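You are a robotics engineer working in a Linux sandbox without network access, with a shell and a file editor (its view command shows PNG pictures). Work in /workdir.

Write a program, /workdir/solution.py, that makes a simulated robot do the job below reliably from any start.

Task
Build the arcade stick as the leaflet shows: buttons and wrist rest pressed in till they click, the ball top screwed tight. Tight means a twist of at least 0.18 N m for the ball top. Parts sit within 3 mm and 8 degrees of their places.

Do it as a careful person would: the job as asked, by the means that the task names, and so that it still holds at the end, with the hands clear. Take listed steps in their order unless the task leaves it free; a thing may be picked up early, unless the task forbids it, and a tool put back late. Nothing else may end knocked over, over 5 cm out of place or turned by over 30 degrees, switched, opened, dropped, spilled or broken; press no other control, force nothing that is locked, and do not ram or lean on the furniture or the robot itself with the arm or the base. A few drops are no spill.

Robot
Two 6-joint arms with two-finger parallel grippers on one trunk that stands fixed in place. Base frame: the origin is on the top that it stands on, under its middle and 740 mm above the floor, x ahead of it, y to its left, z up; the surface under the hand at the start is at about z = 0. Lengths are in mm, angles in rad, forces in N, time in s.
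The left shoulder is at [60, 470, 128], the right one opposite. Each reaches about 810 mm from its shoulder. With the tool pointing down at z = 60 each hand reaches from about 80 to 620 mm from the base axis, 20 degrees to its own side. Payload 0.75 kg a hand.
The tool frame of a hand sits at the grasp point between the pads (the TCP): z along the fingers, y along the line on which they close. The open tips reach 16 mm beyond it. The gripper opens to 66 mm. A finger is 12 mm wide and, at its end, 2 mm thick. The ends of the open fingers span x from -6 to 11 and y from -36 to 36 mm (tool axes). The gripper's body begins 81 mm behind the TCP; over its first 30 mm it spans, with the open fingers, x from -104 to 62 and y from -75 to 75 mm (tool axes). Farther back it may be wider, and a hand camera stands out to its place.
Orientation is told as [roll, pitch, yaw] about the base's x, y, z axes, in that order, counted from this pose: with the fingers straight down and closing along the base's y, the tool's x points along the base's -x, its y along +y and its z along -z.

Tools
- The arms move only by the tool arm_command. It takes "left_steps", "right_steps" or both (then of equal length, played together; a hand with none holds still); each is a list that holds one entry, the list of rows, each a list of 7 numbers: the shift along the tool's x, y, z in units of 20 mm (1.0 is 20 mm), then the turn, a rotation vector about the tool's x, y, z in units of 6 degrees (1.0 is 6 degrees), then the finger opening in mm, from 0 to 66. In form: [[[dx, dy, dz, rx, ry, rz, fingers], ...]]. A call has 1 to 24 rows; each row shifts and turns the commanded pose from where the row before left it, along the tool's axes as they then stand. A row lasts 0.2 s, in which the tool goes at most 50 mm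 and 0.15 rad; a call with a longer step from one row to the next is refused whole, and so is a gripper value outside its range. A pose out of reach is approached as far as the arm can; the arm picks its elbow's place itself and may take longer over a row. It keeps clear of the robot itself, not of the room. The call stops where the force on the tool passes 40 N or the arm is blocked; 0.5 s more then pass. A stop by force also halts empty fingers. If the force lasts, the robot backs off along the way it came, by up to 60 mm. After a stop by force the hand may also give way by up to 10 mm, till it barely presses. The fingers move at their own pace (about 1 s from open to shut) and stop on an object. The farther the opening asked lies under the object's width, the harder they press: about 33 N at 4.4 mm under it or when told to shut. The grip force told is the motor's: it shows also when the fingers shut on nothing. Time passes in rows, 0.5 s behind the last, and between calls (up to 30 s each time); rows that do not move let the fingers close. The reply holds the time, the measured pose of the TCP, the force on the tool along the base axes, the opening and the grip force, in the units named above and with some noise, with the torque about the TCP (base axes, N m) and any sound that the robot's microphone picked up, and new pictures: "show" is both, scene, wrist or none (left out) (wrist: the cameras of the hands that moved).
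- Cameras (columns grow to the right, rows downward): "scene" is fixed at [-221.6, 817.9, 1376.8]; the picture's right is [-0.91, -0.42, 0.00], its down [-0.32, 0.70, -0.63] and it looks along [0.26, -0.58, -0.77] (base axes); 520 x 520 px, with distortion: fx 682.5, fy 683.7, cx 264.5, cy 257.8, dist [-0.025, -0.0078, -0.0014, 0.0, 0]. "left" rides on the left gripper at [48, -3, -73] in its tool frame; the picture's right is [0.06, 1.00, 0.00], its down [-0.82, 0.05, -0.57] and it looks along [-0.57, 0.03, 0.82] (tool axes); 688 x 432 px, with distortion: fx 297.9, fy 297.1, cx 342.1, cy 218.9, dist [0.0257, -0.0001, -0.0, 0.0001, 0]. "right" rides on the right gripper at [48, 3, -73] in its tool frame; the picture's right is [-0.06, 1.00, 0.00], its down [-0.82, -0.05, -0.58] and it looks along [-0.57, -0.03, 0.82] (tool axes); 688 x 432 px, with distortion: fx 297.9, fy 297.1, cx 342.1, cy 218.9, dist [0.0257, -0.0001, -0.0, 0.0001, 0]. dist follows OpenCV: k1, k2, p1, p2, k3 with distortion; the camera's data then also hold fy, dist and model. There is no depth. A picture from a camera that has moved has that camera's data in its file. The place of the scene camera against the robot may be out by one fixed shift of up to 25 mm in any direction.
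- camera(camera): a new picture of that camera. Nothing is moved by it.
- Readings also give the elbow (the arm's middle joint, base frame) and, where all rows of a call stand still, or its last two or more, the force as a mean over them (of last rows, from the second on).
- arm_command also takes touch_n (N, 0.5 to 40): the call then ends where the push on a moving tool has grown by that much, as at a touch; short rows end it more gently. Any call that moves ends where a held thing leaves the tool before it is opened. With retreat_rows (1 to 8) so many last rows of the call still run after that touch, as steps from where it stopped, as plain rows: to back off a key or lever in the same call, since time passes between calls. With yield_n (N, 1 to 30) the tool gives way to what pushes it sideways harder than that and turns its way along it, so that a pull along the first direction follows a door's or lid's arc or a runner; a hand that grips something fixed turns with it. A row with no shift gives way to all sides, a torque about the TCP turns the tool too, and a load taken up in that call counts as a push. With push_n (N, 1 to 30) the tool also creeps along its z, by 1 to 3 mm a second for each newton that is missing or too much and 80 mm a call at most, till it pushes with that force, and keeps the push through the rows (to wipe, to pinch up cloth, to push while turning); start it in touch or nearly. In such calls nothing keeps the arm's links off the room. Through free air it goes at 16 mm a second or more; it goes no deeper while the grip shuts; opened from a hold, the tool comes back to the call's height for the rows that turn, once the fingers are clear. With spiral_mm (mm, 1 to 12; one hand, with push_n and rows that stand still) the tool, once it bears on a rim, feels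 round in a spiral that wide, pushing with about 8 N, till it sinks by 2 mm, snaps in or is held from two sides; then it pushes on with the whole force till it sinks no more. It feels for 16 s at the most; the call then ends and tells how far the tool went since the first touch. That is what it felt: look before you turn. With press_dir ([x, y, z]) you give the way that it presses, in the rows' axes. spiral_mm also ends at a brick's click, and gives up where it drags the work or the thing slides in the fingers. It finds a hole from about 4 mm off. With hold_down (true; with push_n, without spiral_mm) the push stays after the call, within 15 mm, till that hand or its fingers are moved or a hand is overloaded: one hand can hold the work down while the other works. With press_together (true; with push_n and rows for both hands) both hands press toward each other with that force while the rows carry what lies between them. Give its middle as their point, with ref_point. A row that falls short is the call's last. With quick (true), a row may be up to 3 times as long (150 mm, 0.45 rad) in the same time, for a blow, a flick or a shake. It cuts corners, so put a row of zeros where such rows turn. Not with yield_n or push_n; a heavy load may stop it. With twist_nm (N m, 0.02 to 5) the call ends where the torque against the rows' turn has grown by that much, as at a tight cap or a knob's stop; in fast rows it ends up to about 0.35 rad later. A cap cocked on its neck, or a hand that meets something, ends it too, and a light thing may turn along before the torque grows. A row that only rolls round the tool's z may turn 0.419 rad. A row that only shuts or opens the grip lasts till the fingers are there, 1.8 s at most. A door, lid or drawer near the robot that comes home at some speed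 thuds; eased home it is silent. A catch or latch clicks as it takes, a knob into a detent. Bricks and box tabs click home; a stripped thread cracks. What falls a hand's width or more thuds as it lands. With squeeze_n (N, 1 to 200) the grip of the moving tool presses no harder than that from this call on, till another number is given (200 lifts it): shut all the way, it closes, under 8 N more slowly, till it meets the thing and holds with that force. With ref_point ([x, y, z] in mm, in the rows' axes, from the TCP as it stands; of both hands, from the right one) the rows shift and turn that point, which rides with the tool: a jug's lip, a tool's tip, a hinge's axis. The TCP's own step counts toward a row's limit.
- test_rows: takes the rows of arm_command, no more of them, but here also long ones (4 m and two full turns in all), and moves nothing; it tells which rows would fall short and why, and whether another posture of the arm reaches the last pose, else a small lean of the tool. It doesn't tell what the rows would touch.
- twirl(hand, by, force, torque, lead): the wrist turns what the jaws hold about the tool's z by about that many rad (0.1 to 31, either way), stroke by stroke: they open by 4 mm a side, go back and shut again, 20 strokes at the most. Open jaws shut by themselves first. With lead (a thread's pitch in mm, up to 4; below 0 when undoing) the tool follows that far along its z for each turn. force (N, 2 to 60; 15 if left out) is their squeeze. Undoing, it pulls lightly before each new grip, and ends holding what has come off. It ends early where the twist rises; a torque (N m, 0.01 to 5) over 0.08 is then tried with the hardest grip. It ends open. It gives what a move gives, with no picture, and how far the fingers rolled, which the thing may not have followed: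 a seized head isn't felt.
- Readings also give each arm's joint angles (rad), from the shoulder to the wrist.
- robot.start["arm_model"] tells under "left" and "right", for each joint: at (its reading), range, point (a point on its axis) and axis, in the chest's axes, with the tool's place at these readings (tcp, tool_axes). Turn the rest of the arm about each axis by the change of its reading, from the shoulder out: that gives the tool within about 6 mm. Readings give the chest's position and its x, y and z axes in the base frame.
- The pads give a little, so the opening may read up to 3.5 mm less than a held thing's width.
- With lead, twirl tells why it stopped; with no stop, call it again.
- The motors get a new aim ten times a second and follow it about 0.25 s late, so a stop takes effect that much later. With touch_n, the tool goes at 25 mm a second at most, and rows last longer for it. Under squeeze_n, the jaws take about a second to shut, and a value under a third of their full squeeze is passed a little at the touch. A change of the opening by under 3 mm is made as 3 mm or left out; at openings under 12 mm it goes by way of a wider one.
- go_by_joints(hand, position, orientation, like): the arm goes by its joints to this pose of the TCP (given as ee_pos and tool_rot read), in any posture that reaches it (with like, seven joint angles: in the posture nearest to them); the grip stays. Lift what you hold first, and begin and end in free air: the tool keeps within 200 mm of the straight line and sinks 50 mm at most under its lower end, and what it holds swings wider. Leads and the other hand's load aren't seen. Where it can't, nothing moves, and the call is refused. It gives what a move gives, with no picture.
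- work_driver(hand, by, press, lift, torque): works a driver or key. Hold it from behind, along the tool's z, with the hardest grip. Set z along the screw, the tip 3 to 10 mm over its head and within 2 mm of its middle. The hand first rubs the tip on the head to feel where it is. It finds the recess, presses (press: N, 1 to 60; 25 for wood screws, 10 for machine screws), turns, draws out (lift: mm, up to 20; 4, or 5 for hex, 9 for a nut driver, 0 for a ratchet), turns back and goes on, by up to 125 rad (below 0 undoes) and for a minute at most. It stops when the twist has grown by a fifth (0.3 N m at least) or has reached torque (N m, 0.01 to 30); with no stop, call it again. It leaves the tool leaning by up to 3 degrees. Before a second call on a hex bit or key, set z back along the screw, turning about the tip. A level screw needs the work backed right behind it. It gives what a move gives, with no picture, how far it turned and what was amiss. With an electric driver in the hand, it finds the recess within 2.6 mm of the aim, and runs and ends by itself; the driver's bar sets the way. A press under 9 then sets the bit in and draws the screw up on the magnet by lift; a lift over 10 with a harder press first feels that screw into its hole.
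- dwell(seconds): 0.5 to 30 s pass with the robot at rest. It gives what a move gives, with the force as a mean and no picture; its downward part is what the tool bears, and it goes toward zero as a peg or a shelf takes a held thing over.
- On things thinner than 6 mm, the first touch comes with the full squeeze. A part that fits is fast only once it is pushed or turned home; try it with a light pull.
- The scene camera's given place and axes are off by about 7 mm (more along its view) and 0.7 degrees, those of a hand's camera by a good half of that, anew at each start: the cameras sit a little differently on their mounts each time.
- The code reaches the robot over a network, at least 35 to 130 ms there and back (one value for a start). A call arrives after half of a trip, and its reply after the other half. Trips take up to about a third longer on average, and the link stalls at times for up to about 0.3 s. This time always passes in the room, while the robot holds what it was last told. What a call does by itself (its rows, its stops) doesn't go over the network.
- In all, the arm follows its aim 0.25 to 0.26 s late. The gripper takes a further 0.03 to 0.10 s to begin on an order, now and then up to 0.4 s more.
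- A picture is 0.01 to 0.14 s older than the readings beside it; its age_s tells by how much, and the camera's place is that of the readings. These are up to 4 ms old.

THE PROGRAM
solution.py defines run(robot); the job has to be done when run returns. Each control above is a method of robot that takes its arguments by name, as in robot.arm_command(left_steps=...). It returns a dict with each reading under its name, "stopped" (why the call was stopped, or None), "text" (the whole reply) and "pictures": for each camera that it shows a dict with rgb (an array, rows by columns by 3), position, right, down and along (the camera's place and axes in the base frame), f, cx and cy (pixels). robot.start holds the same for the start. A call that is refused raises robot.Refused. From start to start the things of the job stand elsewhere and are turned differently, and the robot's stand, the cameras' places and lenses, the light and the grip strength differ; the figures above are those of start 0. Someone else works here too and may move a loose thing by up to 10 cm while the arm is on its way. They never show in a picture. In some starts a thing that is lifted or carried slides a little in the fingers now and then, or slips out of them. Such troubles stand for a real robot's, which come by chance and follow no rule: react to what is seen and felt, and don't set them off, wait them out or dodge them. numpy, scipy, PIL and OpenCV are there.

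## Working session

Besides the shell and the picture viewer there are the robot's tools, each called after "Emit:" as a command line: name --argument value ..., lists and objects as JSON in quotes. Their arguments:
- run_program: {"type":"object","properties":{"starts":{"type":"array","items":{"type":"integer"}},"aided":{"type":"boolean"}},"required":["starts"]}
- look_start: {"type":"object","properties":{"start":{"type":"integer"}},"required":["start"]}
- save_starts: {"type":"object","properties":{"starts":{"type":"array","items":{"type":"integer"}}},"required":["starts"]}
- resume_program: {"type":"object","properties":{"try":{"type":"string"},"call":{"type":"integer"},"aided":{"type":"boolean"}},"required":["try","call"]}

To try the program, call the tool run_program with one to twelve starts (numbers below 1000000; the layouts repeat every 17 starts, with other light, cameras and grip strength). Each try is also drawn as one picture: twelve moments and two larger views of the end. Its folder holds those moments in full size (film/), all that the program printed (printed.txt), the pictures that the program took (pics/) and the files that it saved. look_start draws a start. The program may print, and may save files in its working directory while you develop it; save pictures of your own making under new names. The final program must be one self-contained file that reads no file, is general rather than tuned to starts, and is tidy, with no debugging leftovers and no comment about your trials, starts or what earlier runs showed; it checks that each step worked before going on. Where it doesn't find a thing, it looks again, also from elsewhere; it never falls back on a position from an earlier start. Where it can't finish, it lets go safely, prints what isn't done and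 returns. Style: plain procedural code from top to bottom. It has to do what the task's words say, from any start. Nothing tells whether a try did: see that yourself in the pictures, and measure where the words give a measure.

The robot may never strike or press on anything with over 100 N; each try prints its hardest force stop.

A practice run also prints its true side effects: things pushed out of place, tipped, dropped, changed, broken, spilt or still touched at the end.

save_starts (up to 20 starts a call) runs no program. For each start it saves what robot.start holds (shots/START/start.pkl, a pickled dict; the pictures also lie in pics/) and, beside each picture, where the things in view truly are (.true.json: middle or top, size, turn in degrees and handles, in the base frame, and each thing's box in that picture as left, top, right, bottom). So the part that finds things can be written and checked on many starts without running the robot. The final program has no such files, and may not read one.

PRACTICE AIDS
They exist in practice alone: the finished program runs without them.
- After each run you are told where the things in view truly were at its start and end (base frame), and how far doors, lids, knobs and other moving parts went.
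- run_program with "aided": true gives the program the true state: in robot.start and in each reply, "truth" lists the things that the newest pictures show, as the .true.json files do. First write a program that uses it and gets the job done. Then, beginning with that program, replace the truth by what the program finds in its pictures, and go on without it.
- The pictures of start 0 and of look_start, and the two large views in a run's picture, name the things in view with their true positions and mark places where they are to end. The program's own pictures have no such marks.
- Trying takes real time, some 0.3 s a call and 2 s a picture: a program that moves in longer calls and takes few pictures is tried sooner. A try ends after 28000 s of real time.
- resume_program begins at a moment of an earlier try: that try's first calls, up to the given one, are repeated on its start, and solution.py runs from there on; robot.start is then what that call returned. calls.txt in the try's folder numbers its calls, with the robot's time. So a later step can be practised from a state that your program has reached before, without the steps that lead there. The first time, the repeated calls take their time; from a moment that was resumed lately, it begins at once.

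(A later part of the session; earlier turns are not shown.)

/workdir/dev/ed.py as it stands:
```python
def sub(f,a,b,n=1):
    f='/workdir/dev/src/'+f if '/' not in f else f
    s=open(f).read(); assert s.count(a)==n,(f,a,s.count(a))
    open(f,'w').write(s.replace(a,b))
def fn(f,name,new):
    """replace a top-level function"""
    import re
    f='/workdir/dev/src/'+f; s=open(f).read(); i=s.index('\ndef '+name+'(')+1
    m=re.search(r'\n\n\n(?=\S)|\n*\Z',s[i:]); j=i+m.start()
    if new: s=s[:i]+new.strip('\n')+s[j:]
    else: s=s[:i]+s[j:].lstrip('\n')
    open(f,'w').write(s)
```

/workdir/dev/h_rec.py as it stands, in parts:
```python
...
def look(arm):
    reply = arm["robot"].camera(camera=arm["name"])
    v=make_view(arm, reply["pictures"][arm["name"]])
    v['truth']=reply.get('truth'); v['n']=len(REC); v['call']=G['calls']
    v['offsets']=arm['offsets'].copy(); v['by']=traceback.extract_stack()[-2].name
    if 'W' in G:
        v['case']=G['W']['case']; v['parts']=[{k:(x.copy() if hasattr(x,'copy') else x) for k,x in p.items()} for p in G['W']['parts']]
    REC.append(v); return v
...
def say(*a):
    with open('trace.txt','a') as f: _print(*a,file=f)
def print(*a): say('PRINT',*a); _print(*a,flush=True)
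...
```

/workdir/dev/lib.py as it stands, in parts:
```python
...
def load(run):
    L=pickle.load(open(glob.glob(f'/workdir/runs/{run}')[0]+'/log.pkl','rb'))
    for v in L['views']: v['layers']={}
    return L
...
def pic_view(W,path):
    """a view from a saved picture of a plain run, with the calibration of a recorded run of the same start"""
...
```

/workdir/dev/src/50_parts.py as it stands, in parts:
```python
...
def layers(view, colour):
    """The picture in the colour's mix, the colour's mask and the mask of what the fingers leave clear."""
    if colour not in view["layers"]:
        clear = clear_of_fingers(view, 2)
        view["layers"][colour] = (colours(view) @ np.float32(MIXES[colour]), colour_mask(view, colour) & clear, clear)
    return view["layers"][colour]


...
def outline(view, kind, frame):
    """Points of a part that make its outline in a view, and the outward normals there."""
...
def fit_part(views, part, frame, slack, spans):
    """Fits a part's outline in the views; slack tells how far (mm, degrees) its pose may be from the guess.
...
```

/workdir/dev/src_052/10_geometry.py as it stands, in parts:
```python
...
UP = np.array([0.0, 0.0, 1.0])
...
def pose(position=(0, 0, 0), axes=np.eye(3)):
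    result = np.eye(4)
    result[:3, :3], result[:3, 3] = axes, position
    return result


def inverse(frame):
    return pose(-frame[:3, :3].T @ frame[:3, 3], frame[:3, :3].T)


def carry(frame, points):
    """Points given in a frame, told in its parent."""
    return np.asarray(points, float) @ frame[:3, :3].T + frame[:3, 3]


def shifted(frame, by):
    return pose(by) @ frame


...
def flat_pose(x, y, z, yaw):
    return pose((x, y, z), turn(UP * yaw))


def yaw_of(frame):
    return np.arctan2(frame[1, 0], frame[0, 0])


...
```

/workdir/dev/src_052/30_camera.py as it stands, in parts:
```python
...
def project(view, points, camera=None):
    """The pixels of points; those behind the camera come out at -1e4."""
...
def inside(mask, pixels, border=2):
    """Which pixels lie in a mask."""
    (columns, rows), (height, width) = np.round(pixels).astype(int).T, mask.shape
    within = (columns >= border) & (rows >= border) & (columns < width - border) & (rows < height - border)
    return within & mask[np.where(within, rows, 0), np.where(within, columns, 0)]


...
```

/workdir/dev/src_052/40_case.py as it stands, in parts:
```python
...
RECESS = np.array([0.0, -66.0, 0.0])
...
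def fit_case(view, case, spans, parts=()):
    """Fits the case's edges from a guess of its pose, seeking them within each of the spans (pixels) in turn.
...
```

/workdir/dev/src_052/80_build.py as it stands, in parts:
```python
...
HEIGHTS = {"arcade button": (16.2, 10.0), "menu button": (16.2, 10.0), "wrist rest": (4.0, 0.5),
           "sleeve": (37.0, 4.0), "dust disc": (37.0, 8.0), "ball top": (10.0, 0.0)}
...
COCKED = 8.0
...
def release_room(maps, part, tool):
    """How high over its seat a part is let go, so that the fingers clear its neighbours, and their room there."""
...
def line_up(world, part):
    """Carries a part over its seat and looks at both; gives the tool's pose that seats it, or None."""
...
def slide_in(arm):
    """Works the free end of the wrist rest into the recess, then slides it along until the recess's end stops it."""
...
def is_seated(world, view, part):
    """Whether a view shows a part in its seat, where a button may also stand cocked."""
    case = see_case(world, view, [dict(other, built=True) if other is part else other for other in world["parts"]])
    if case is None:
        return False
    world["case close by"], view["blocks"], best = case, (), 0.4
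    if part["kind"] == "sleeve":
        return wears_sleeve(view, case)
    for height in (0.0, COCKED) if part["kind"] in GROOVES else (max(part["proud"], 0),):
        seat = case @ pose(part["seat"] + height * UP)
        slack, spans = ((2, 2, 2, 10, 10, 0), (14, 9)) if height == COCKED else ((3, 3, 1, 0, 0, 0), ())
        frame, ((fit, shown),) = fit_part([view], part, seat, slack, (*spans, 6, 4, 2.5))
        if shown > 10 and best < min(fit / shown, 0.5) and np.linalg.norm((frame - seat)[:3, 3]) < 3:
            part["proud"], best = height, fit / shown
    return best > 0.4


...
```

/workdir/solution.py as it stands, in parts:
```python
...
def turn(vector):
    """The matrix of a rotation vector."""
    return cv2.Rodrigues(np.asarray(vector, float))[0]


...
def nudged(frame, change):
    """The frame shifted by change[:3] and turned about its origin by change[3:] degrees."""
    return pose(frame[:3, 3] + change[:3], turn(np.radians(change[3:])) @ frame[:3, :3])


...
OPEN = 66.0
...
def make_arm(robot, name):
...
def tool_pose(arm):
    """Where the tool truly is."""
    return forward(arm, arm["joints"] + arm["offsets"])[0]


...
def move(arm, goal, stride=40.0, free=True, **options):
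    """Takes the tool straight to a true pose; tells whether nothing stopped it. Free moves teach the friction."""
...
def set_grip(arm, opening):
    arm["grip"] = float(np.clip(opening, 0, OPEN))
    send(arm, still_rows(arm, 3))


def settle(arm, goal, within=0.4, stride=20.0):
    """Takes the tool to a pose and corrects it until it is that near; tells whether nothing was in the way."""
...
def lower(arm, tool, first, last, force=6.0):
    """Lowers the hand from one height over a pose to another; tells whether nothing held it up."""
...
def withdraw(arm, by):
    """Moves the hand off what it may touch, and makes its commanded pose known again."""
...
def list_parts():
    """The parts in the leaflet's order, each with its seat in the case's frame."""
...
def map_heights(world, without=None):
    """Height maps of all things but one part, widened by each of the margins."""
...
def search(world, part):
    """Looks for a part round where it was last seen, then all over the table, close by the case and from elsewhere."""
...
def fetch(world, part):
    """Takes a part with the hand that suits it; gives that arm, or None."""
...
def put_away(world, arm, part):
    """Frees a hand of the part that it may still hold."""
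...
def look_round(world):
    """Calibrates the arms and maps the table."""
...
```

```bash
cd /workdir && cat dev/src/40_case.py; cat dev/src/10_geometry.py | sed -n 1,108p
```

```text
# ---------------------------------------------------------------- the case

# The case's frame lies in the middle of its top, x along its length with the lever on the left.
CASE_TOP = 50.0
CASE_HALF = np.array([130.0, 90.0])
CASE_BOX = np.r_[CASE_HALF, CASE_TOP / 2]
BOX_CORNERS = np.array([(-1, -1, 0), (1, -1, 0), (1, 1, 0), (-1, 1, 0)]) * np.r_[CASE_HALF, 0]
LEVER = np.array([-78.0, 8.0, 0.0])
SHAFT_HEIGHT = 37.0
RECESS = np.array([0.0, -66.0, 0.0])
# The leaflet's buttons in its order: colour, place and radius of the hole.
BUTTONS = [("white", (-45, 67), 12), ("green", (-8, 67), 12),
           ("blue", (20, 16), 15), ("yellow", (54, 30), 15), ("red", (91, 30), 15),
           ("red", (14, -22), 15), ("blue", (49, -8), 15), ("yellow", (86, -8), 15)]


def case_edges():
    """Edges on the case's top: points, directions to their brighter side, and what they belong to."""
    points, normals, names = [], [], []

    def circle(name, centre, radius, count, sense):
        points.append(np.r_[centre[:2], 0] + radius * spokes(count))
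        normals.append(sense * spokes(count))
        names.extend([name] * count)

    def polygon(name, corners, spacing, sense, trim):
        for start, end in zip(corners, np.roll(corners, -1, axis=0)):
            count = max(2, int(np.linalg.norm(end - start) / spacing))
            points.append(start + np.linspace(trim, 1 - trim, count)[:, None] * (end - start))
            normals.append(np.tile(sense * np.cross(unit(end - start), UP), (count, 1)))
            names.extend([name] * count)

    corners = np.array([(-1, -1, 0), (1, -1, 0), (1, 1, 0), (-1, 1, 0)], float)
    for index, (_, place, radius) in enumerate(BUTTONS):
        circle(f"hole {index}", place, radius - 0.22, 24, 1)
    circle("ring", LEVER, 38.8, 48, 1)
    circle("ring", LEVER, 40.9, 48, -1)
    for way in spokes(8):
        across = 4 * np.cross(UP, way)
        polygon("mark", LEVER + np.array([27.4 * way - across, 36.4 * way, 27.4 * way + across]), 9, -1, 0.35)
    for corner in corners:
        circle("mark", corner * (119.2, 79.2, 0), 2.95, 6, -1)
    polygon("recess", RECESS + corners * (99.9, 14.95, 0), 6, 1, 0.06)
    polygon("rim", corners * np.r_[CASE_HALF, 0], 8, 1, 0.09)
    return np.vstack(points), np.vstack(normals), np.array(names)


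def fit_case(view, case, spans, parts=()):
    """Fits the case's edges from a guess of its pose, seeking them within each of the spans (pixels) in turn.

    Gives the pose, the matched edges and their share of those that show."""
    image = colours(view)
    shade, orange = np.sqrt(image.mean(axis=2)) / 4, (image[..., 0] - image[..., 2]) / 80
    in_sight = clear_of_fingers(view) & ~cover(view, [(part["kind"], view["tool"] @ part["hold"])
                                                     for part in parts if part["hold"] is not None])
    built = [part for part in parts if part["built"]]
    clear = in_sight & ~cover(view, [(part["kind"], case @ pose(part["seat"])) for part in built])
    caps = [part for part in built if part["kind"] in GROOVES
            and np.linalg.norm(carry(case, part["seat"]) - view["camera"][:3, 3]) < 190]
    points, bright, names = case_edges()
    eye = carry(inverse(case), view["camera"][:3, 3])
    usable = ~((names == "rim") & (((eye - points) * bright).sum(axis=1) > 0))
    points, bright, names = points[usable], bright[usable], names[usable]
    pivot = pose(carry(inverse(case), view["tool"][:3, 3]) * (1, 1, 0))
    guess, change = case @ pivot, np.zeros(6)

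    def placed(values):
        return nudged(guess, values) @ inverse(pivot)

    for span in spans:
        case = placed(change)
        pixels, normals = edge_normals(view, carry(case, points), np.cross(bright, UP) @ case[:3, :3].T)
        offsets = np.arange(-span, span + 0.1, 0.5)
        strength = np.where((names == "ring")[:, None], rises(orange, pixels, normals, offsets),
                            rises(shade, pixels, normals, offsets))
        offset, height = peaks(strength, offsets)
        shown = inside(clear, pixels)
        good = shown & (height > 0.05)
        edges, count = (points[good], (pixels + normals * offset[:, None])[good], normals[good]), shown.sum()
        for cap in caps:
            (spots, found, across), more = match_cap(view, cap, case @ pose(cap["seat"]), offsets, in_sight)
            edges, count = joined(edges, (spots + cap["seat"], found, across)), count + more
        stiffness = np.array([0.3, 0.3, 1, 1.5, 1.5, 0.6]) * (0.3 if span > 4 else 1.0)
        change = robust_fit(lambda values: misses(view, edges, frame=placed(values)),
                            lambda values: values * stiffness, change, max(span / 6, 0.35))
    close = np.abs(misses(view, edges, frame=placed(change))) < 0.9
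    return placed(change), tuple(part[close] for part in edges), close.sum() / max(count, 1)


def guess_case(views):
    """A rough pose of the case: a dark slab with an orange ring, sought in the views laid out level."""
    dark, ring = np.zeros((2, *MAP_SHAPE), np.float32)
    for view in views:
        image, known = level_map(view, colours(view), CASE_TOP)
        red, green, blue = image.transpose(2, 0, 1) + 4
        dark += known * np.where(blue > 0.88 * red, np.where(green < 170, 1.0, 0.0), -1.0)
        thin = cv2.morphologyEx((red - green) / (red + green), cv2.MORPH_TOPHAT, np.ones((4, 4), np.uint8))
        ring += known * np.clip(thin - 0.04, 0, 0.1) * 10

    def slab_and_ring(along, across):
        beyond = np.maximum(np.abs(along) - CASE_HALF[0], np.abs(across) - CASE_HALF[1])
        return [np.where(beyond < 0, 1.0, np.where(beyond < 25, -1.0, 0.0)),
                6 * np.exp(-0.5 * ((np.hypot(along - LEVER[0], across - LEVER[1]) - 40) / 12) ** 2)]

    return shifted(best_placement([dark, ring], slab_and_ring, 195, range(0, 360, 4))[1], CASE_TOP * UP)


def seek_case(view, case, parts=()):
    """Fits the case where its guessed pose or the camera's may be far out; None if it is not seen."""
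    tool = pose(view["tool"][:3, 3])
    tries = [np.zeros(6)] + [sign * step for step in np.diag([14, 14, 0, 4, 4, 6])[[0, 1, 3, 4, 5]] for sign in (1, -1)]
    for change in tries:
        fit = fit_case(view, nudged(tool, change) @ inverse(tool) @ case, (24, 18, 12, 8, 5, 3, 2, 2), parts)
        if fit[2] > 0.6 and len(fit[1][0]) > 130:
            return fit
    return None


def find_finger_edges(view, span):
    """Matches the fingers' outline within a span of pixels."""
    points, tangents = finger_edges(view["width"])
    pixels, normals = edge_normals(view, points, tangents, view["mount"])
    offsets = np.arange(-span, span + 0.1, 0.5)
    offset, height = peaks(rises(np.sqrt(colours(view).mean(axis=2)) / 4, pixels, normals, offsets), offsets)
    good = (height > 0.3) & inside(np.ones(view["picture"]["rgb"].shape[:2], bool), pixels)
    return points[good], (pixels + normals * offset[:, None])[good], normals[good]


def renew_views(views):
    """Brings the views' poses in line with a new calibration."""
    for view in views:
        view["mount"] = view["arm"]["mount"]
        view["tool"] = forward(view["arm"], view["joints"] + view["arm"]["offsets"])[0]
        view["camera"] = view["tool"] @ view["mount"]


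def calibrate_mount(arm, views):
    """Finds where the camera sits on the hand from the fingers' outline."""
    shift = np.zeros(3)
    for span in (36, 24, 14, 8, 4, 2):
        for view in views:
            view["fingers"] = find_finger_edges(view, span)
        shift = robust_fit(lambda by: np.concatenate([misses(view, view["fingers"], shifted(arm["given_mount"], by))
                                                      for view in views]),
                           lambda by: by / 2, shift, max(span / 5, 0.4))
        arm["mount"] = shifted(arm["given_mount"], shift)
        renew_views(views)


def calibrate(arms, views, case):
    """Finds the joints' offsets, the cameras' mounts and the case's pose that explain all matched edges."""
    def unpack(values):
        mounts = {arm["name"]: (np.radians(part[:6]), nudged(arm["given_mount"], part[6:]))
                  for arm, part in zip(arms, values[3:].reshape(-1, 12))}
        return flat_pose(values[0], values[1], CASE_TOP, np.radians(values[2])), mounts

    def errors(values):
        frame, mounts = unpack(values)
        result = [values[3:] / np.tile([3, 1.5, 1.5, 3, 3, 3, 4, 4, 4, 0.3, 0.3, 0.3], len(arms))]
        for view in views:
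            offsets, mount = mounts[view["arm"]["name"]]
            result.append(misses(view, view["fingers"], mount) / 2)
            if "edges" in view:
                camera = forward(view["arm"], view["joints"] + offsets)[0] @ mount
                result.append(misses(view, view["edges"], camera, frame) / 2.5)
        return np.concatenate(result)

    start = [case[0, 3], case[1, 3], np.degrees(yaw_of(case))]
    for arm in arms:
        start += [*np.degrees(arm["offsets"]), *(arm["mount"] - arm["given_mount"])[:3, 3], 0, 0, 0]
    case, mounts = unpack(least_squares(errors, start, loss="soft_l1", f_scale=0.5, max_nfev=30).x)
    for arm in arms:
        arm["offsets"], arm["mount"] = mounts[arm["name"]]
    renew_views(views)
    return case


"""Builds the arcade stick as its leaflet shows.

The arms' readings are degrees off, so both arms are first calibrated against the case with their
hand cameras. Each part is then found, taken, measured in the fingers, set in its place and checked.
The right hand builds; the left one brings it what lies out of its reach and looks for the ball's hole.

Lengths are in mm and angles in rad. Poses are 4 x 4 matrices in the base frame unless named otherwise.
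Four kinds of dict hold the state:
    arm    one arm's model, calibration, last readings and commanded joint angles ("aim")
    view   a hand camera's picture with the poses of the camera and the tool
    part   a part's kind, colour and seat, and its pose at rest ("frame") or in the tool frame ("hold")
    world  both arms, the parts, the poses of the case and the peg board, and a map of all else
"""
from itertools import product

import cv2
import numpy as np
from scipy.ndimage import map_coordinates
from scipy.optimize import least_squares
from scipy.spatial.transform import Rotation

UP = np.array([0.0, 0.0, 1.0])
TOOL_DOWN = np.diag([-1.0, 1.0, -1.0])


class Unfinished(Exception):
    """A step of the job that cannot be done."""


# ---------------------------------------------------------------- geometry

def turn(vector):
    """The matrix of a rotation vector."""
    return cv2.Rodrigues(np.asarray(vector, float))[0]


def turn_vector(matrix):
    return Rotation.from_matrix(matrix).as_rotvec()


def pose(position=(0, 0, 0), axes=np.eye(3)):
    result = np.eye(4)
    result[:3, :3], result[:3, 3] = axes, position
    return result


def inverse(frame):
    return pose(-frame[:3, :3].T @ frame[:3, 3], frame[:3, :3].T)


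def carry(frame, points):
    """Points given in a frame, told in its parent."""
    return np.asarray(points, float) @ frame[:3, :3].T + frame[:3, 3]


def shifted(frame, by):
    return pose(by) @ frame


def nudged(frame, change):
    """The frame shifted by change[:3] and turned about its origin by change[3:] degrees."""
    return pose(frame[:3, 3] + change[:3], turn(np.radians(change[3:])) @ frame[:3, :3])


def flat_pose(x, y, z, yaw):
    return pose((x, y, z), turn(UP * yaw))


def yaw_of(frame):
    return np.arctan2(frame[1, 0], frame[0, 0])


def tool_axes(yaw, pitch=0.0, roll=0.0):
    return Rotation.from_euler("xyz", [roll, pitch, yaw]).as_matrix() @ TOOL_DOWN


def unit(vectors):
    return vectors / (np.linalg.norm(vectors, axis=-1, keepdims=True) + 1e-12)


def square(columns):
    """The rotation matrix nearest to these columns."""
    left, _, right = np.linalg.svd(np.column_stack(columns))
    return left @ right


def turn_onto(start, end):
    """The shortest turn that takes one direction to another."""
    axis = np.cross(start, end)
    if np.linalg.norm(axis) < 1e-9:
        axis = np.cross(start, np.eye(3)[np.argmin(np.abs(start))])
    return turn(unit(axis) * angle_between(start, end))


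def angle_between(one, other):
    return np.arccos(np.clip(unit(one) @ unit(other), -1, 1))


def wrapped(angle):
    return (angle + np.pi) % (2 * np.pi) - np.pi


def spokes(count):
    """Level unit vectors, evenly spaced round the circle."""
    angles = np.arange(count) * 2 * np.pi / count
    return np.column_stack([np.cos(angles), np.sin(angles), np.zeros(count)])
```

```bash
cd /workdir && cat dev/src/30_camera.py dev/src/55_room.py; cat dev/res.sh dev/h_y.py
```

```text
# ---------------------------------------------------------------- pictures

# Corners of one finger in the tool frame, y counted outward from the inner face of its tip.
TIP_FRONT, TIP_REAR, TIP_OUTER = (8.1, 0.0, 15.8), (-1.5, 0.0, 15.8), (8.1, 2.7, 15.8)
FINGER_FRONT, FINGER_REAR = (15.65, 17.0, -20.0), (-17.6, 4.4, -30.0)
# Level maps of the table.
MAP_CELL, MAP_CORNER, MAP_SHAPE = 3.0, np.array([-150.0, -720.0]), (400, 300)
MAP_SPOTS = np.stack([*np.mgrid[:MAP_SHAPE[0], :MAP_SHAPE[1]][::-1] * MAP_CELL + MAP_CORNER[:, None, None],
                      np.zeros(MAP_SHAPE)], axis=-1)


def make_view(arm, picture):
    return {"arm": arm, "picture": picture, "joints": arm["joints"], "width": arm["width"], "layers": {},
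            "tool": tool_pose(arm), "camera": tool_pose(arm) @ arm["mount"], "mount": arm["mount"]}


def look(arm):
    reply = arm["robot"].camera(camera=arm["name"])
    return make_view(arm, reply["pictures"][arm["name"]])


def project(view, points, camera=None):
    """The pixels of points; those behind the camera come out at -1e4."""
    picture = view["picture"]
    camera = view["camera"] if camera is None else camera
    local = (np.reshape(points, (-1, 3)) - camera[:3, 3]) @ camera[:3, :3]
    x, y = (local[:, :2] / np.maximum(local[:, 2:], 1e-3)).T
    k1, k2, p1, p2 = picture["dist"][:4]
    r2 = np.minimum(x * x + y * y, 4.0)
    scale = 1 + k1 * r2 + k2 * r2 * r2
    pixels = np.column_stack([(x * scale + 2 * p1 * x * y + p2 * r2) * picture["f"] + picture["cx"],
                              (y * scale + 2 * p2 * x * y + p1 * r2) * picture["fy"] + picture["cy"]])
    pixels[local[:, 2] < 1] = -1e4
    return np.clip(pixels, -1e4, 1e4)


def rays(view, pixels):
    """The directions in which a view sees these pixels."""
    picture = view["picture"]
    lens = np.array([[picture["f"], 0, picture["cx"]], [0, picture["fy"], picture["cy"]], [0, 0, 1]])
    flat = cv2.undistortPoints(np.reshape(pixels, (-1, 1, 2)).astype(float), lens, np.array(picture["dist"], float))
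    return unit(np.column_stack([flat[:, 0], np.ones(len(flat))])) @ view["camera"][:3, :3].T


def at_height(view, pixels, height):
    """Where the rays through these pixels meet a level plane."""
    ways, eye = rays(view, pixels), view["camera"][:3, 3]
    return eye + ways * ((height - eye[2]) / np.minimum(ways[:, 2], -0.02))[:, None]


def finger_edges(width):
    """Points on the fingers' outline in the tool frame, each edge's direction, and its side."""
    points, tangents = [], []
    for side in (1, -1):
        for start, end, count, sense in ((TIP_OUTER, FINGER_FRONT, 14, 1), (TIP_REAR, FINGER_REAR, 14, -1),
                                         (TIP_FRONT, TIP_REAR, 4, -1)):
            start, end = (np.add(corner, (0, width / 2, 0)) * (1, side, 1) for corner in (start, end))
            points.append(start + np.linspace(0.15, 0.85, count)[:, None] * (end - start))
            tangents.append(np.tile(unit(end - start) * sense * side, (count, 1)))
    return np.vstack(points), np.vstack(tangents)


def clear_of_fingers(view, margin=3):
    """Mask of the pixels that the fingers do not cover."""
    mask = np.ones(view["picture"]["rgb"].shape[:2], np.uint8)
    front, rear = np.subtract(FINGER_FRONT, TIP_OUTER), np.subtract(FINGER_REAR, TIP_REAR)
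    blade = [TIP_FRONT, TIP_REAR, TIP_REAR + 2.0 * rear, (10, 60, -66), TIP_OUTER + 2.2 * front, TIP_OUTER]
    knuckle = [(26 + 9.5 * x, y, -59 + 10.5 * z) for x, z, _ in spokes(12) for y in (5, 27)]
    for side in (1, -1):
        for corners in (blade, knuckle):
            points = (np.array(corners, float) + (0, view["width"] / 2, 0)) * (1, side, 1)
            pixels = project(view, points, view["mount"])
            cv2.fillConvexPoly(mask, cv2.convexHull(np.round(pixels[pixels[:, 0] > -1e4]).astype(np.int32)), 0)
    return cv2.erode(mask, np.ones((2 * margin + 1,) * 2, np.uint8)) > 0


def inside(mask, pixels, border=2):
    """Which pixels lie in a mask."""
    (columns, rows), (height, width) = np.round(pixels).astype(int).T, mask.shape
    within = (columns >= border) & (rows >= border) & (columns < width - border) & (rows < height - border)
    return within & mask[np.where(within, rows, 0), np.where(within, columns, 0)]


def colours(view):
    """The picture, lightly smoothed, with the camera's colour cast taken out."""
    return cv2.GaussianBlur(np.float32(view["picture"]["rgb"]), (0, 0), 0.7) * np.float32(view["arm"]["gains"])


def sample(image, pixels):
    return map_coordinates(image, [pixels[..., 1], pixels[..., 0]], order=1, mode="nearest")


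def edge_normals(view, points, tangents, camera=None):
    """Pixels of edge points and the unit normals there, to the left of each tangent in the picture."""
    pixels = project(view, points, camera)
    along = unit(project(view, points + 0.3 * tangents, camera) - pixels)
    return pixels, np.column_stack([along[:, 1], -along[:, 0]])


def rises(image, pixels, normals, offsets):
    """How steeply an image rises along each normal at each of the offsets."""
    spots = pixels[:, None] + normals[:, None] * offsets[:, None]
    return sample(image, spots + 0.8 * normals[:, None]) - sample(image, spots - 0.8 * normals[:, None])


def peaks(strength, offsets):
    """For each row of strengths the offset of its best peak, near peaks preferred, and its height."""
    rows, last = np.arange(len(strength)), len(offsets) - 2
    best = np.argmax(strength * np.exp(-0.8 * (offsets / offsets[-1]) ** 2), axis=1)
    for _ in range(3):
        best = np.clip(best, 1, last)
        best += np.argmax([strength[rows, best + step] for step in (-1, 0, 1)], axis=0) - 1
    real = (best >= 1) & (best <= last)
    best = np.clip(best, 1, last)
    before, top, after = (strength[rows, best + step] for step in (-1, 0, 1))
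    shift = np.clip(0.5 * (before - after) / np.minimum(before - 2 * top + after, -1e-9), -1, 1)
    return offsets[best] + shift * (offsets[1] - offsets[0]), np.where(real, top, 0.0)


def misses(view, edges, camera=None, frame=None):
    """Distances in pixels from model points to the picture's edges that were matched to them."""
    points, found, normals = edges
    points = points if frame is None else carry(frame, points)
    return ((project(view, points, camera) - found) * normals).sum(axis=1)


def joined(edges, more):
    return tuple(np.vstack(pair) for pair in zip(edges, more))


def robust_fit(errors, priors, start, scale):
    """Least squares that outliers among the errors do not sway."""
    values = np.array(start, float)
    for _ in range(4):
        error = errors(values)
        weights = np.r_[1 / np.sqrt(1 + (error / scale) ** 2), np.ones(len(priors(values)))]
        now = np.r_[error, priors(values)]
        slopes = np.column_stack([(np.r_[errors(values + step), priors(values + step)] - now) / 0.01
                                  for step in 0.01 * np.eye(len(values))])
        values -= np.linalg.lstsq(slopes * weights[:, None], now * weights, rcond=None)[0]
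    return values


def level_map(view, image, height):
    """An image laid out on a level plane, rows along y and columns along x, and where it is known."""
    pixels = project(view, MAP_SPOTS + height * UP)
    known = inside(clear_of_fingers(view, 6), pixels).reshape(MAP_SHAPE)
    pixels = pixels.reshape(*MAP_SHAPE, 2).astype(np.float32)
    return cv2.remap(image, pixels[..., 0], pixels[..., 1], cv2.INTER_LINEAR), known


def best_placement(maps, templates, size, yaws):
    """The score and the level pose at which templates, given by along and across, match level maps best."""
    half = int(size / MAP_CELL)
    ys, xs = np.mgrid[-half:half + 1, -half:half + 1] * MAP_CELL
    best = (-np.inf, None)
    for yaw in np.radians(yaws):
        layouts = templates(xs * np.cos(yaw) + ys * np.sin(yaw), ys * np.cos(yaw) - xs * np.sin(yaw))
        score = sum(cv2.filter2D(np.float32(image), -1, np.float32(layout), borderType=cv2.BORDER_CONSTANT)
                    for image, layout in zip(maps, layouts))
        _, top, _, (column, row) = cv2.minMaxLoc(score)
        if top > best[0]:
            best = (top, flat_pose(*MAP_SPOTS[row, column], yaw))
    return best
# ---------------------------------------------------------------- room for the hands

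LEAFLET_HALF, LEAFLET_DEPTH, LEAFLET_HEIGHT = 210.0, 195.0, 265.0
# Margins round things, in cells of the map.
MARGINS = (0, 1, 2, 3, 5, 8)
WAYPOINTS = {"right": (290, -230, 100), "left": (290, 150, 100)}


def map_clutter(views, case):
    """A height map of what is not part of the job, and how far to the right the wall stands."""
    wood, paper, known = np.zeros((3, *MAP_SHAPE), np.float32)
    for view in views:
        image, clear = level_map(view, colours(view), 0.0)
        red, green, blue = image.transpose(2, 0, 1) + 2
        clear &= np.linalg.norm(MAP_SPOTS - view["camera"][:3, 3], axis=2) < 2.3 * view["camera"][2, 3]
        wood += clear & (blue < 0.73 * red) & (blue > 0.45 * red) & (green > 0.8 * red) & (green > 50)
        paper += clear & (blue > 0.74 * red) & (green > 0.88 * red) & (green > 90)
        known += clear
    other = (wood < 0.3 * known) | (known == 0)
    other &= ~(np.abs(carry(inverse(case), MAP_SPOTS)[..., :2]) < CASE_HALF + 25).all(axis=2)
    other = cv2.medianBlur(other.astype(np.uint8), 11)
    for operation, size in ((cv2.MORPH_OPEN, 19), (cv2.MORPH_CLOSE, 31)):
        other = cv2.morphologyEx(other, operation, np.ones((size, size), np.uint8))
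    heights = other * np.clip(cv2.distanceTransform(other, cv2.DIST_L2, 5) * MAP_CELL * 5 - 90, 20, 120)

    def foot(along, across):
        beyond = np.maximum(np.abs(along - 25) - 25, np.abs(across) - LEAFLET_HALF)
        return [1.0 * (beyond < 0), 1.0 * (beyond > 0) * (beyond < 15) * (along < 30) - (beyond < 0)]

    score, leaflet = best_placement([paper / (known + 0.1), wood / (known + 0.1)], foot, 235, range(-40, 41))
    if score > 800:
        along, across, _ = carry(inverse(leaflet), MAP_SPOTS).transpose(2, 0, 1)
        under = (along > 0) & (along < LEAFLET_DEPTH) & (np.abs(across) < LEAFLET_HALF + 3)
        heights[(along > -90) & (along < LEAFLET_DEPTH) & (np.abs(across) < LEAFLET_HALF + 90) & (paper > 0)] = 0
        heights[(along > -90) & (along < 0) & (np.abs(across) < LEAFLET_HALF + 40)] = 0
        heights = np.where(under, np.minimum(2 * along + 8, LEAFLET_HEIGHT), heights)
    strip = (np.abs(MAP_SPOTS[0, :, 0] - 330) < 110)
    bare = wood[:, strip].sum(axis=1) > 0.5 * known[:, strip].sum(axis=1)
    wall = max(-MAP_SPOTS[np.argmax(np.convolve(bare, np.ones(5), "valid") == 5), 0, 1], 590.0)
    # The robot's post leans back from its foot.
    xs, ys = MAP_SPOTS[..., 0], MAP_SPOTS[..., 1]
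    heights[np.hypot(xs, ys) < 46] = 120
    heights[((xs < 15) & (np.abs(ys) < 25)) | (ys < 5 - wall)] = 600
    return heights, wall


def map_heights(world, without=None):
    """Height maps of all things but one part, widened by each of the margins."""
    heights = world["clutter"].copy()

    def add(frame, corners, top):
        cells = (carry(frame, corners)[:, :2] - MAP_CORNER) / MAP_CELL
        polygon = cv2.convexHull(np.round(16 * cells).astype(np.int32))
        patch = cv2.fillConvexPoly(np.zeros(MAP_SHAPE, np.uint8), polygon, 1, shift=4)
        heights[patch > 0] = np.maximum(heights[patch > 0], top)

    add(world["case"], BOX_CORNERS, CASE_TOP)
    add(world["case"], LEVER + 4 * spokes(8), CASE_TOP + SHAFT_HEIGHT)
    add(world["board"], np.sign(BOX_CORNERS) * BOARD_HALF, 2 * BOARD_HALF[2])
    for peg in (-1, 1):
        add(world["board"], 5 * spokes(8) + (peg * PEG_SPACING, 0, 0), PEG_TOP)
    for part in world["parts"]:
        frame = world["case"] @ pose(part["seat"]) if part["built"] else part["frame"]
        if part is not without and frame is not None:
            points = carry(frame, CLOUDS[part["kind"]])
            for top in np.unique(np.ceil(points[:, 2] / 4) * 4)[-3:]:
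                add(pose(), points[points[:, 2] > top - 4], min(top, points[:, 2].max()))
    discs = [cv2.getStructuringElement(cv2.MORPH_ELLIPSE, (2 * cells + 1,) * 2) for cells in MARGINS]
    return [cv2.dilate(heights, disc) for disc in discs]


def hand_points(opening):
    """Points on the hand's hull in the tool frame."""
    points = []
    for back, side, along, out in product((0, 6, 12, 20, 28, 38, 50, 65, 80), (1, -1), (0, 0.5, 1), (0, 1)):
        points.append(((1 - along) * (-1.5 - 0.36 * back) + along * (8.1 + 0.25 * back),
                       side * (opening / 2 + (2.7 + 0.4 * back if out else 0.1 * back)), 15.8 - back))
    for xs, ys, zs in (((-60, -30, 0, 31, 62), (-75, -50, -25, 0, 25, 50, 75), (-81, -111)),
                       ((-104, -82), (-50, -25, 0, 25, 50), (-95, -130)), ((40, 66), (-22, 0, 22), (-62,)),
                       ((-55, 55), (-45, 45), (-150, -200, -240))):
        points += product(xs, ys, zs)
    return np.array(points, float)


def clearance(heights, points):
    """How far the lowest of these points lies above a height map."""
    cells = np.clip(np.round((points[:, :2] - MAP_CORNER) / MAP_CELL).astype(int), 0, np.array(MAP_SHAPE[::-1]) - 1)
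    return (points[:, 2] - heights[cells[:, 1], cells[:, 0]]).min()


def room_for(maps, points):
    """How many of the margins fit between these points and the things on the table."""
    return sum(clearance(heights, points) > 0 for heights in maps)


def lifted(arm, frame, height):
    """A pose raised to a height, and drawn in or out as far as the arm's reach needs."""
    reach = wrist_reach(arm, frame) * (1, 1, 0)
    inward = unit(reach) * np.sign(340 - np.linalg.norm(reach))
    for back in range(0, 160, 8):
        goal = shifted(frame, max(height - frame[2, 3], 0) * UP + back * inward)
        if posture(arm, goal) is not None:
            return goal
    return None


def way_is_free(arm, heights, points, start, end):
    """Whether these points of the hand clear a height map, within reach, all the way between two poses."""
    joints = [posture(arm, frame) + arm["offsets"] for frame in (start, end)]
    for frame in path_between(arm, *joints, 15.0):
        wrist = wrist_reach(arm, frame)
        if (clearance(heights, carry(frame, points)) < 10
                or np.linalg.norm(wrist) > REACH + 10 or np.hypot(*wrist[:2]) < 90):
            return False
    return True


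def travel(world, arm, goal, part=None):
    """Takes the hand, with the part that it holds, up, across and down to a pose, no higher than it must."""
    maps, points, start = map_heights(world, part), hand_points(max(arm["width"], arm["grip"])), tool_pose(arm)
    if part is not None:
        points = np.vstack([points, carry(part["hold"], hull(part["kind"]))])
    if posture(arm, goal) is None or clearance(maps[0], carry(goal, points)) <= 0:
        return False
    waypoint = pose(WAYPOINTS[arm["name"]], tool_axes(0.0))
    # Where the start or the goal is too tight for a wide margin at the sides, the hand goes higher instead.
    for heights, via, height in product((maps[-2], maps[0] + 30), ([], [waypoint]),
                                        range(int(min(start[2, 3], goal[2, 3])), 340, 15)):
        stops = [lifted(arm, frame, height) for frame in [start, *via, goal]]
        if (all(stop is not None for stop in stops)
                and all(way_is_free(arm, heights, points, *leg) for leg in zip(stops, stops[1:]))):
            for stop in stops + [goal]:
                if not np.allclose(stop, start, atol=0.01) and not move(arm, stop, 20.0 if stop is goal else 35.0):
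                    withdraw(arm, 30 * UP)
                    return False
                start = stop
            return True
    return False


#!/bin/bash
# res.sh RUN i : build a hook that resumes RUN at part i
cd /workdir
cat > dev/h_y.py <<P
def experiment(robot):
    W=load_state(robot,'/workdir/runs/$1/state$2.pkl')
    try:
        for part in W['parts'][$2:${3:-12}]:
            build_in(W,part); part["built"], part["frame"] = True, None
    except Unfinished as e: say('Stopped',e)
    for arm in (W['right'],W['left']): let_go(arm)
P
dev/build.sh dev/h_rec.py dev/h_y.py; grep "^== $2 " runs/$1/trace.txt runs/$1/printed.txt -h 2>/dev/null
def experiment(robot):
    W=load_state(robot,'/workdir/runs/036_start127/state9.pkl')
    try:
        for part in W['parts'][9:12]:
            build_in(W,part); part["built"], part["frame"] = True, None
    except Unfinished as e: say('Stopped',e)
    for arm in (W['right'],W['left']): let_go(arm)
```

```bash
cd /workdir && cat > dev/t40.py <<'E'
# rest: is_seated views
exec(open('/workdir/dev/lib.py').read())
np.set_printoptions(precision=1,suppress=True)
for d in sorted(sum([glob.glob(f'runs/{p}*/log.pkl') for p in sys.argv[1:]],[])):
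    r=d.split('/')[1]
    if not os.path.exists(f'runs/{r}/state8.pkl'): continue
    L=load(r); W,c=pickle.load(open(f'runs/{r}/state8.pkl','rb'))
    for v in L['views']:
        if v.get('by')!='make_fast' or 'parts' not in v: continue
        W['parts']=v['parts']; W['rest']=W['parts'][8]; W['case']=v['case']
        p=next(p for p in W['parts'] if not p['built'])
        if p is not W['rest']: continue
        old=is_seated(W,v,p); case=W.get('case close by')
        t=[t for t in v['truth'] if 'rest' in t['name']]; c=[t for t in v['truth'] if 'case' in t['name']]
        tr=carry(inverse(flat_pose(*c[0]['centre'][:2],50,np.radians(c[0]['yaw']))),np.array(t[0]['centre']))-RECESS if t and c else None
        seat=case@pose(p['seat']+UP)
        f,((fit,shown),)=fit_part([v],p,seat,(10,10,0.5,0,0,0),(24,12,6,4,2.5))
        pts,nr=outline(v,'wrist rest',f); px=project(v,carry(f,pts)); cl=layers(v,'orange')[2]
        ends=[int(inside(cl,px[44+6*i:50+6*i]).sum()) for i in(0,1)]
        print(r,v['n'],old,'truth',tr,'fit',(inverse(seat)@f)[:3,3],fit,shown,ends)
    M=L['moves']; F=[m['F'][2] for m in M if 'press' in m['by'] and pickle.load(open(f'runs/{r}/state8.pkl','rb'))[1]<m['call']<(pickle.load(open(f'runs/{r}/state9.pkl','rb'))[1] if os.path.exists(f'runs/{r}/state9.pkl') else 1e9)]
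    print('    press F',np.array(F))
E
python3 dev/t40.py 042 045 046 047 048 051
```

```text
042_start153 50 True truth [ 0.2 -0.3  5. ] fit [-0.3  0.3  0.1] 26 35 [0, 6]
    press F [ 0.6  0.9  1.5 -1.3 10.9 11.6 15.3 18.7 23.1 24.2]
042_start162 46 True truth [0.5 0.9 5. ] fit [0.  0.1 0.1] 36 36 [0, 6]
    press F [-0.  -0.3  1.1  0.9  1.4  5.4  8.9 12.5 15.7 17.6 18.6 21.4 22.8 24.9]
042_start163 48 True truth [-0.9 -0.3  5. ] fit [-0.3 -0.5  0.1] 32 38 [0, 6]
    press F [-0.   0.8  1.6  1.8  0.7  5.4 13.  14.4 19.7 23.6 25.3 30.4]
042_start166 52 True truth [6.2 0.1 6. ] fit [ 6.9 -0.1  0. ] 25 34 [0, 6]
042_start166 53 True truth [4.2 0.1 6. ] fit [ 5. -0.  0.] 27 35 [0, 3]
    press F [-0.2  0.4  1.6 -0.2 16.  17.1 20.  23.4 25.6 29.7 33.6 36.5 -2.1 -1.4  2.5  2.1 12.9 13.2 18.4 20.5 23.3 27.1 32.  36.9 -1.7]
045_start154 51 True truth [-1.1  1.   5. ] fit [-0.1  0.1  0.1] 31 32 [0, 6]
    press F [ 0.   0.   1.9 -2.  -0.9 11.  14.  17.4 20.4 23.9]
045_start159 49 True truth [0.6 0.9 5. ] fit [ 0.2 -0.2  0.1] 33 36 [0, 6]
    press F [-0.3 -0.1  1.5  0.  -1.3  8.4  9.  15.1 16.9 19.2 23.6 28. ]
045_start167 45 True truth [ 0.3 -0.   5. ] fit [0.  0.2 0.1] 33 34 [0, 6]
    press F [ 0.4 -0.3  2.2 -1.3 -0.6 -0.8 11.5 14.4 20.3 21.3]
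046_start169 45 True truth [0.1 0.4 5. ] fit [-0.5 -0.1  0.1] 32 35 [0, 6]
    press F [ 0.6 -0.2  3.1 -0.2 12.6 12.1 15.4 16.4 22.5 23.9]
046_start170 49 False truth [4.3 0.4 6. ] fit [ 5.2 -0.4 -0. ] 28 38 [0, 6]
046_start170 50 True truth [4.3 0.4 6. ] fit [6.1 0.1 0.2] 39 51 [6, 6]
046_start170 51 False truth [ 3.2 -0.5  6. ] fit [ 5.  -0.7  0. ] 34 40 [0, 6]
046_start170 52 True truth [ 3.2 -0.5  6. ] fit [ 3.8 -0.4  0. ] 27 39 [0, 3]
046_start170 55 True truth [ 3.2 -0.5  6. ] fit [ 5.4 -0.2  0.1] 32 51 [6, 6]
046_start170 56 True truth [ 2.2 -0.4  6. ] fit [4.1 0.  0. ] 32 40 [0, 6]
046_start170 61 True truth [ 1.2 -0.4  7. ] fit [4.1 0.4 0.1] 31 50 [6, 6]
    press F [-2.   1.4  1.3  1.6 11.1 14.5 19.1 23.  25.2 28.  32.5 34.8  1.1 -3.1 -0.6  1.4  0.6  9.2 14.8 16.6 21.2 25.7 31.3 34.  36.1 -2.2 -0.4  1.6  2.6 13.3 13.8 16.5 21.3 29.  31.  35.4 -3.5 -1.2  1.4
  2.5  6.4 14.2 17.5 19.4 23.7 26.7 31.7 34.1  2.2 -1.6 -0.4  0.2  1.6  1.5  6.  12.6 13.3 17.7 22.4 26.  28.7]
046_start174 43 True truth [ 0.3 -1.   5. ] fit [ 0.4 -0.3  0.1] 38 38 [6, 0]
    press F [-0.7  0.9  1.3 -0.2  5.3 10.3 16.8 22.7 25. ]
046_start183 47 True truth [1.2 0.  5. ] fit [0.4 0.  0.1] 35 36 [0, 6]
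    press F [-0.6  0.3  0.7  6.6 10.  13.5 15.1 17.4 20.9 22.9]
047_start172 45 True truth [-0.9  1.   5. ] fit [0.  0.1 0.1] 34 36 [0, 6]
    press F [-0.9 -0.2  2.4  1.1  6.6 11.2 15.  17.1 21.1 23.5 24.4]
047_start175 47 True truth [ 0.5 -0.1  5. ] fit [ 0.1 -0.6  0.1] 33 36 [0, 6]
    press F [-0.7  1.6  2.2  7.7 12.8 16.3 17.1 21.1 22.8 26.5]
047_start178 48 True truth [-0.8 -0.2  5. ] fit [-0.2 -0.4  0.1] 31 34 [0, 6]
    press F [-0.6 -0.8  1.1  3.6  9.3 13.8 17.  18.5 23.7 24.3]
047_start179 46 True truth [-0.5  0.8  5. ] fit [-0.2  0.2  0.1] 34 36 [0, 6]
    press F [-0.2 -1.3  1.6  0.6  4.1  5.9  9.6 13.9 15.9 16.2 17.8 23.1 24.  27.2]
048_start171 111 True truth [-1.1  1.   5. ] fit [-0.5 -0.   0.1] 26 36 [0, 6]
    press F [ 0.3  0.5 13.   5.2 -1.5 -3.3 -1.8  0.6 17.  18.2 21.9 25. ]
048_start173 156 True truth [0. 0. 5.] fit [0.1 0.2 0.1] 35 36 [0, 6]
    press F [ 0.  -0.1  0.5  1.3 -1.2  9.1 11.1 15.8 17.8 22.6 24.  29.2]
048_start180 96 False truth [59.6 11.5  8. ] fit [ 0.  11.8 -0.1] 5 39 [6, 0]
048_start180 97 False truth [59.6 11.5  8. ] fit [-0.  12.8  0. ] 7 44 [6, 0]
048_start180 98 False truth [59.6 11.5  8. ] fit [ 0.  13.8  0. ] 10 45 [3, 6]
048_start180 99 False truth [59.6 11.5  8. ] fit [ 0.  12.2  0. ] 7 40 [6, 0]
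048_start180 105 True truth [-0.9 -0.3  5. ] fit [-0.3 -0.4  0.1] 29 35 [0, 6]
    press F [-0.2  0.   0.7  0.  -0.8 -1.1  9.6 13.1 15.  19.7 22.5 26. ]
051_start184 91 True truth [ 0.3 -0.   5. ] fit [-0.1  0.1  0.1] 34 34 [0, 6]
    press F [ 0.5  0.3  1.5 -1.1 -1.5 14.8 16.1 21.  25.1]
051_start187 77 True truth [-0.8 -0.2  5. ] fit [-0.5 -0.6  0.1] 30 36 [0, 6]
    press F [-0.9 -0.7  1.8 -0.3 -2.  -0.2  7.9 13.8 16.  19.2 24.2 27.9]
051_start192 97 True truth [ 0.5 -0.1  5. ] fit [-0.2 -0.   0.1] 35 38 [0, 6]
    press F [-0.   2.5  0.8 -0.2  1.5 14.3 12.6 13.8 15.9 23.9]
```

```bash
cd /workdir && cat > dev/t41.py <<'E'
exec(open('/workdir/dev/lib.py').read())
np.set_printoptions(precision=2)
W,c=pickle.load(open('runs/051_start192/state8.pkl','rb'))
for a in('right','left'): W[a]['offsets']=np.zeros(6)
case=flat_pose(257,-165,50,np.radians(-89)); p=W['rest']; p['hold']=None
for n in(444,446,448,481,483,485,516):
    v=pic_view(W,glob.glob(f'runs/055_start215/pics/{n}_*.png')[0]); v['blocks']=()
    best=None
    for dx in(0,-20,20):
      for dy in (0,-20,20):
        f=fit_case(v,shifted(case,(dx,dy,0)),(30,24,18,12,8,5,3,2,2),W['parts'])
        if best is None or f[2]>best[2]: best=f
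    c=best[0]; g=c@pose(RECESS+(-17*(n<500),0,8 if n<500 else 5))
    f,((fit,shown),)=fit_part([v],p,g,(10,10,0.3,0,0,3),(24,12,6,4,2.5))
    r=inverse(c)@f; print(n,round(best[2],2),r[:3,3]-RECESS,np.degrees(yaw_of(r)).round(2),fit,shown)
E
python3 dev/t41.py
```

```text
444 0.49 [-19.43  -1.61   8.14] -0.95 33 38
446 0.62 [-18.48   0.03   8.07] 0.13 44 44
448 0.63 [-17.5    0.05   8.07] 0.21 56 56
481 0.62 [-22.37  -0.07   8.19] -0.2 56 56
483 0.46 [-21.13  -0.73   8.08] -0.63 50 56
485 0.46 [-22.6   -1.73   8.16] -1.16 33 39
516 0.69 [-0.58  0.05  5.05] 0.22 30 37
```

```bash
cd /workdir && python3 - <<'E'
exec(open('dev/ed.py').read())
sub('80_build.py','''        slack, spans = ((2, 2, 2, 10, 10, 0), (14, 9)) if height == COCKED else ((3, 3, 1, 0, 0, 0), ())
''','''        slack, spans = ((2, 2, 2, 10, 10, 0), (14, 9)) if height == COCKED else ((3, 3, 1, 0, 0, 0), ())
        if part is world["rest"]:
            slack, spans = (10, 10, 0.5, 0, 0, 0), (24, 12)
''')
E
cat > dev/h_x.py <<'E'
RNG=np.random.default_rng(os.getpid())
def insert_new(world, part, tool):
    arm, entry = world["right"], HEIGHTS[part["kind"]][0]
    release = release_room(map_heights(world, part), part, tool)[0]
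    start = tool @ pose((7, 0, 0), turn((0, 0.03, 0))); entry += 3
    move(arm, shifted(start, (entry + 12) * UP), 15)
    settle(arm, shifted(start, (entry + 4) * UP), 0.3)
    down = lower(arm, start, entry + 1.5, release+3)
    slide_in(arm)
    say('   height',tool_pose(arm)[2, 3] - tool[2, 3])
    set_grip(arm, arm["width"] + 9)
    part["hold"] = None
    withdraw(arm, (tool[2, 3] + entry + 30 - tool_pose(arm)[2, 3]) * UP)
def experiment(robot):
    parts = list_parts()
    W = {"right": make_arm(robot, "right"), "left": make_arm(robot, "left"), "case lost": False, "parts": parts, "rest": parts[8]}
    look_round(W); G['W']=W; p=W['rest']; arm=W['right']; G['limit']=1200
    for k in range(14):
        for _ in range(4):
            if p['hold'] is not None: break
            if p['frame'] is None: search(W,p)
            fetch(W,p)
        tool=line_up(W,p)
        if tool is None: put_away(W,arm,p); continue
        e=RNG.normal(size=6)*(1.0,0.4,0,0,0.5,0.2)
        tool=tool@nudged(np.eye(4),e); new=k%2
        (insert_new if new else insert)(W,p,tool)
        if p['hold'] is not None: say('RESULT',new,'kept',e); continue
        set_grip(arm,OPEN); v=look(arm)
        t=[t for t in v['truth'] if 'rest' in t['name']][0]; c=[t for t in v['truth'] if 'case' in t['name']][0]
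        rel=carry(inverse(flat_pose(*c['centre'][:2],50,np.radians(c['yaw']))),np.array(t['centre']))
        say('RESULT',new,rel[2]<5.5 and t['tilt']<0.5,is_seated(W,v,p),rel-RECESS,t['tilt'],e)
        if rel[2]<4.5: say('snapped'); break
        p['frame']=W['case']@pose(rel)
E
dev/build.sh dev/h_rec.py dev/h_x.py
```

```text
(no output)
```

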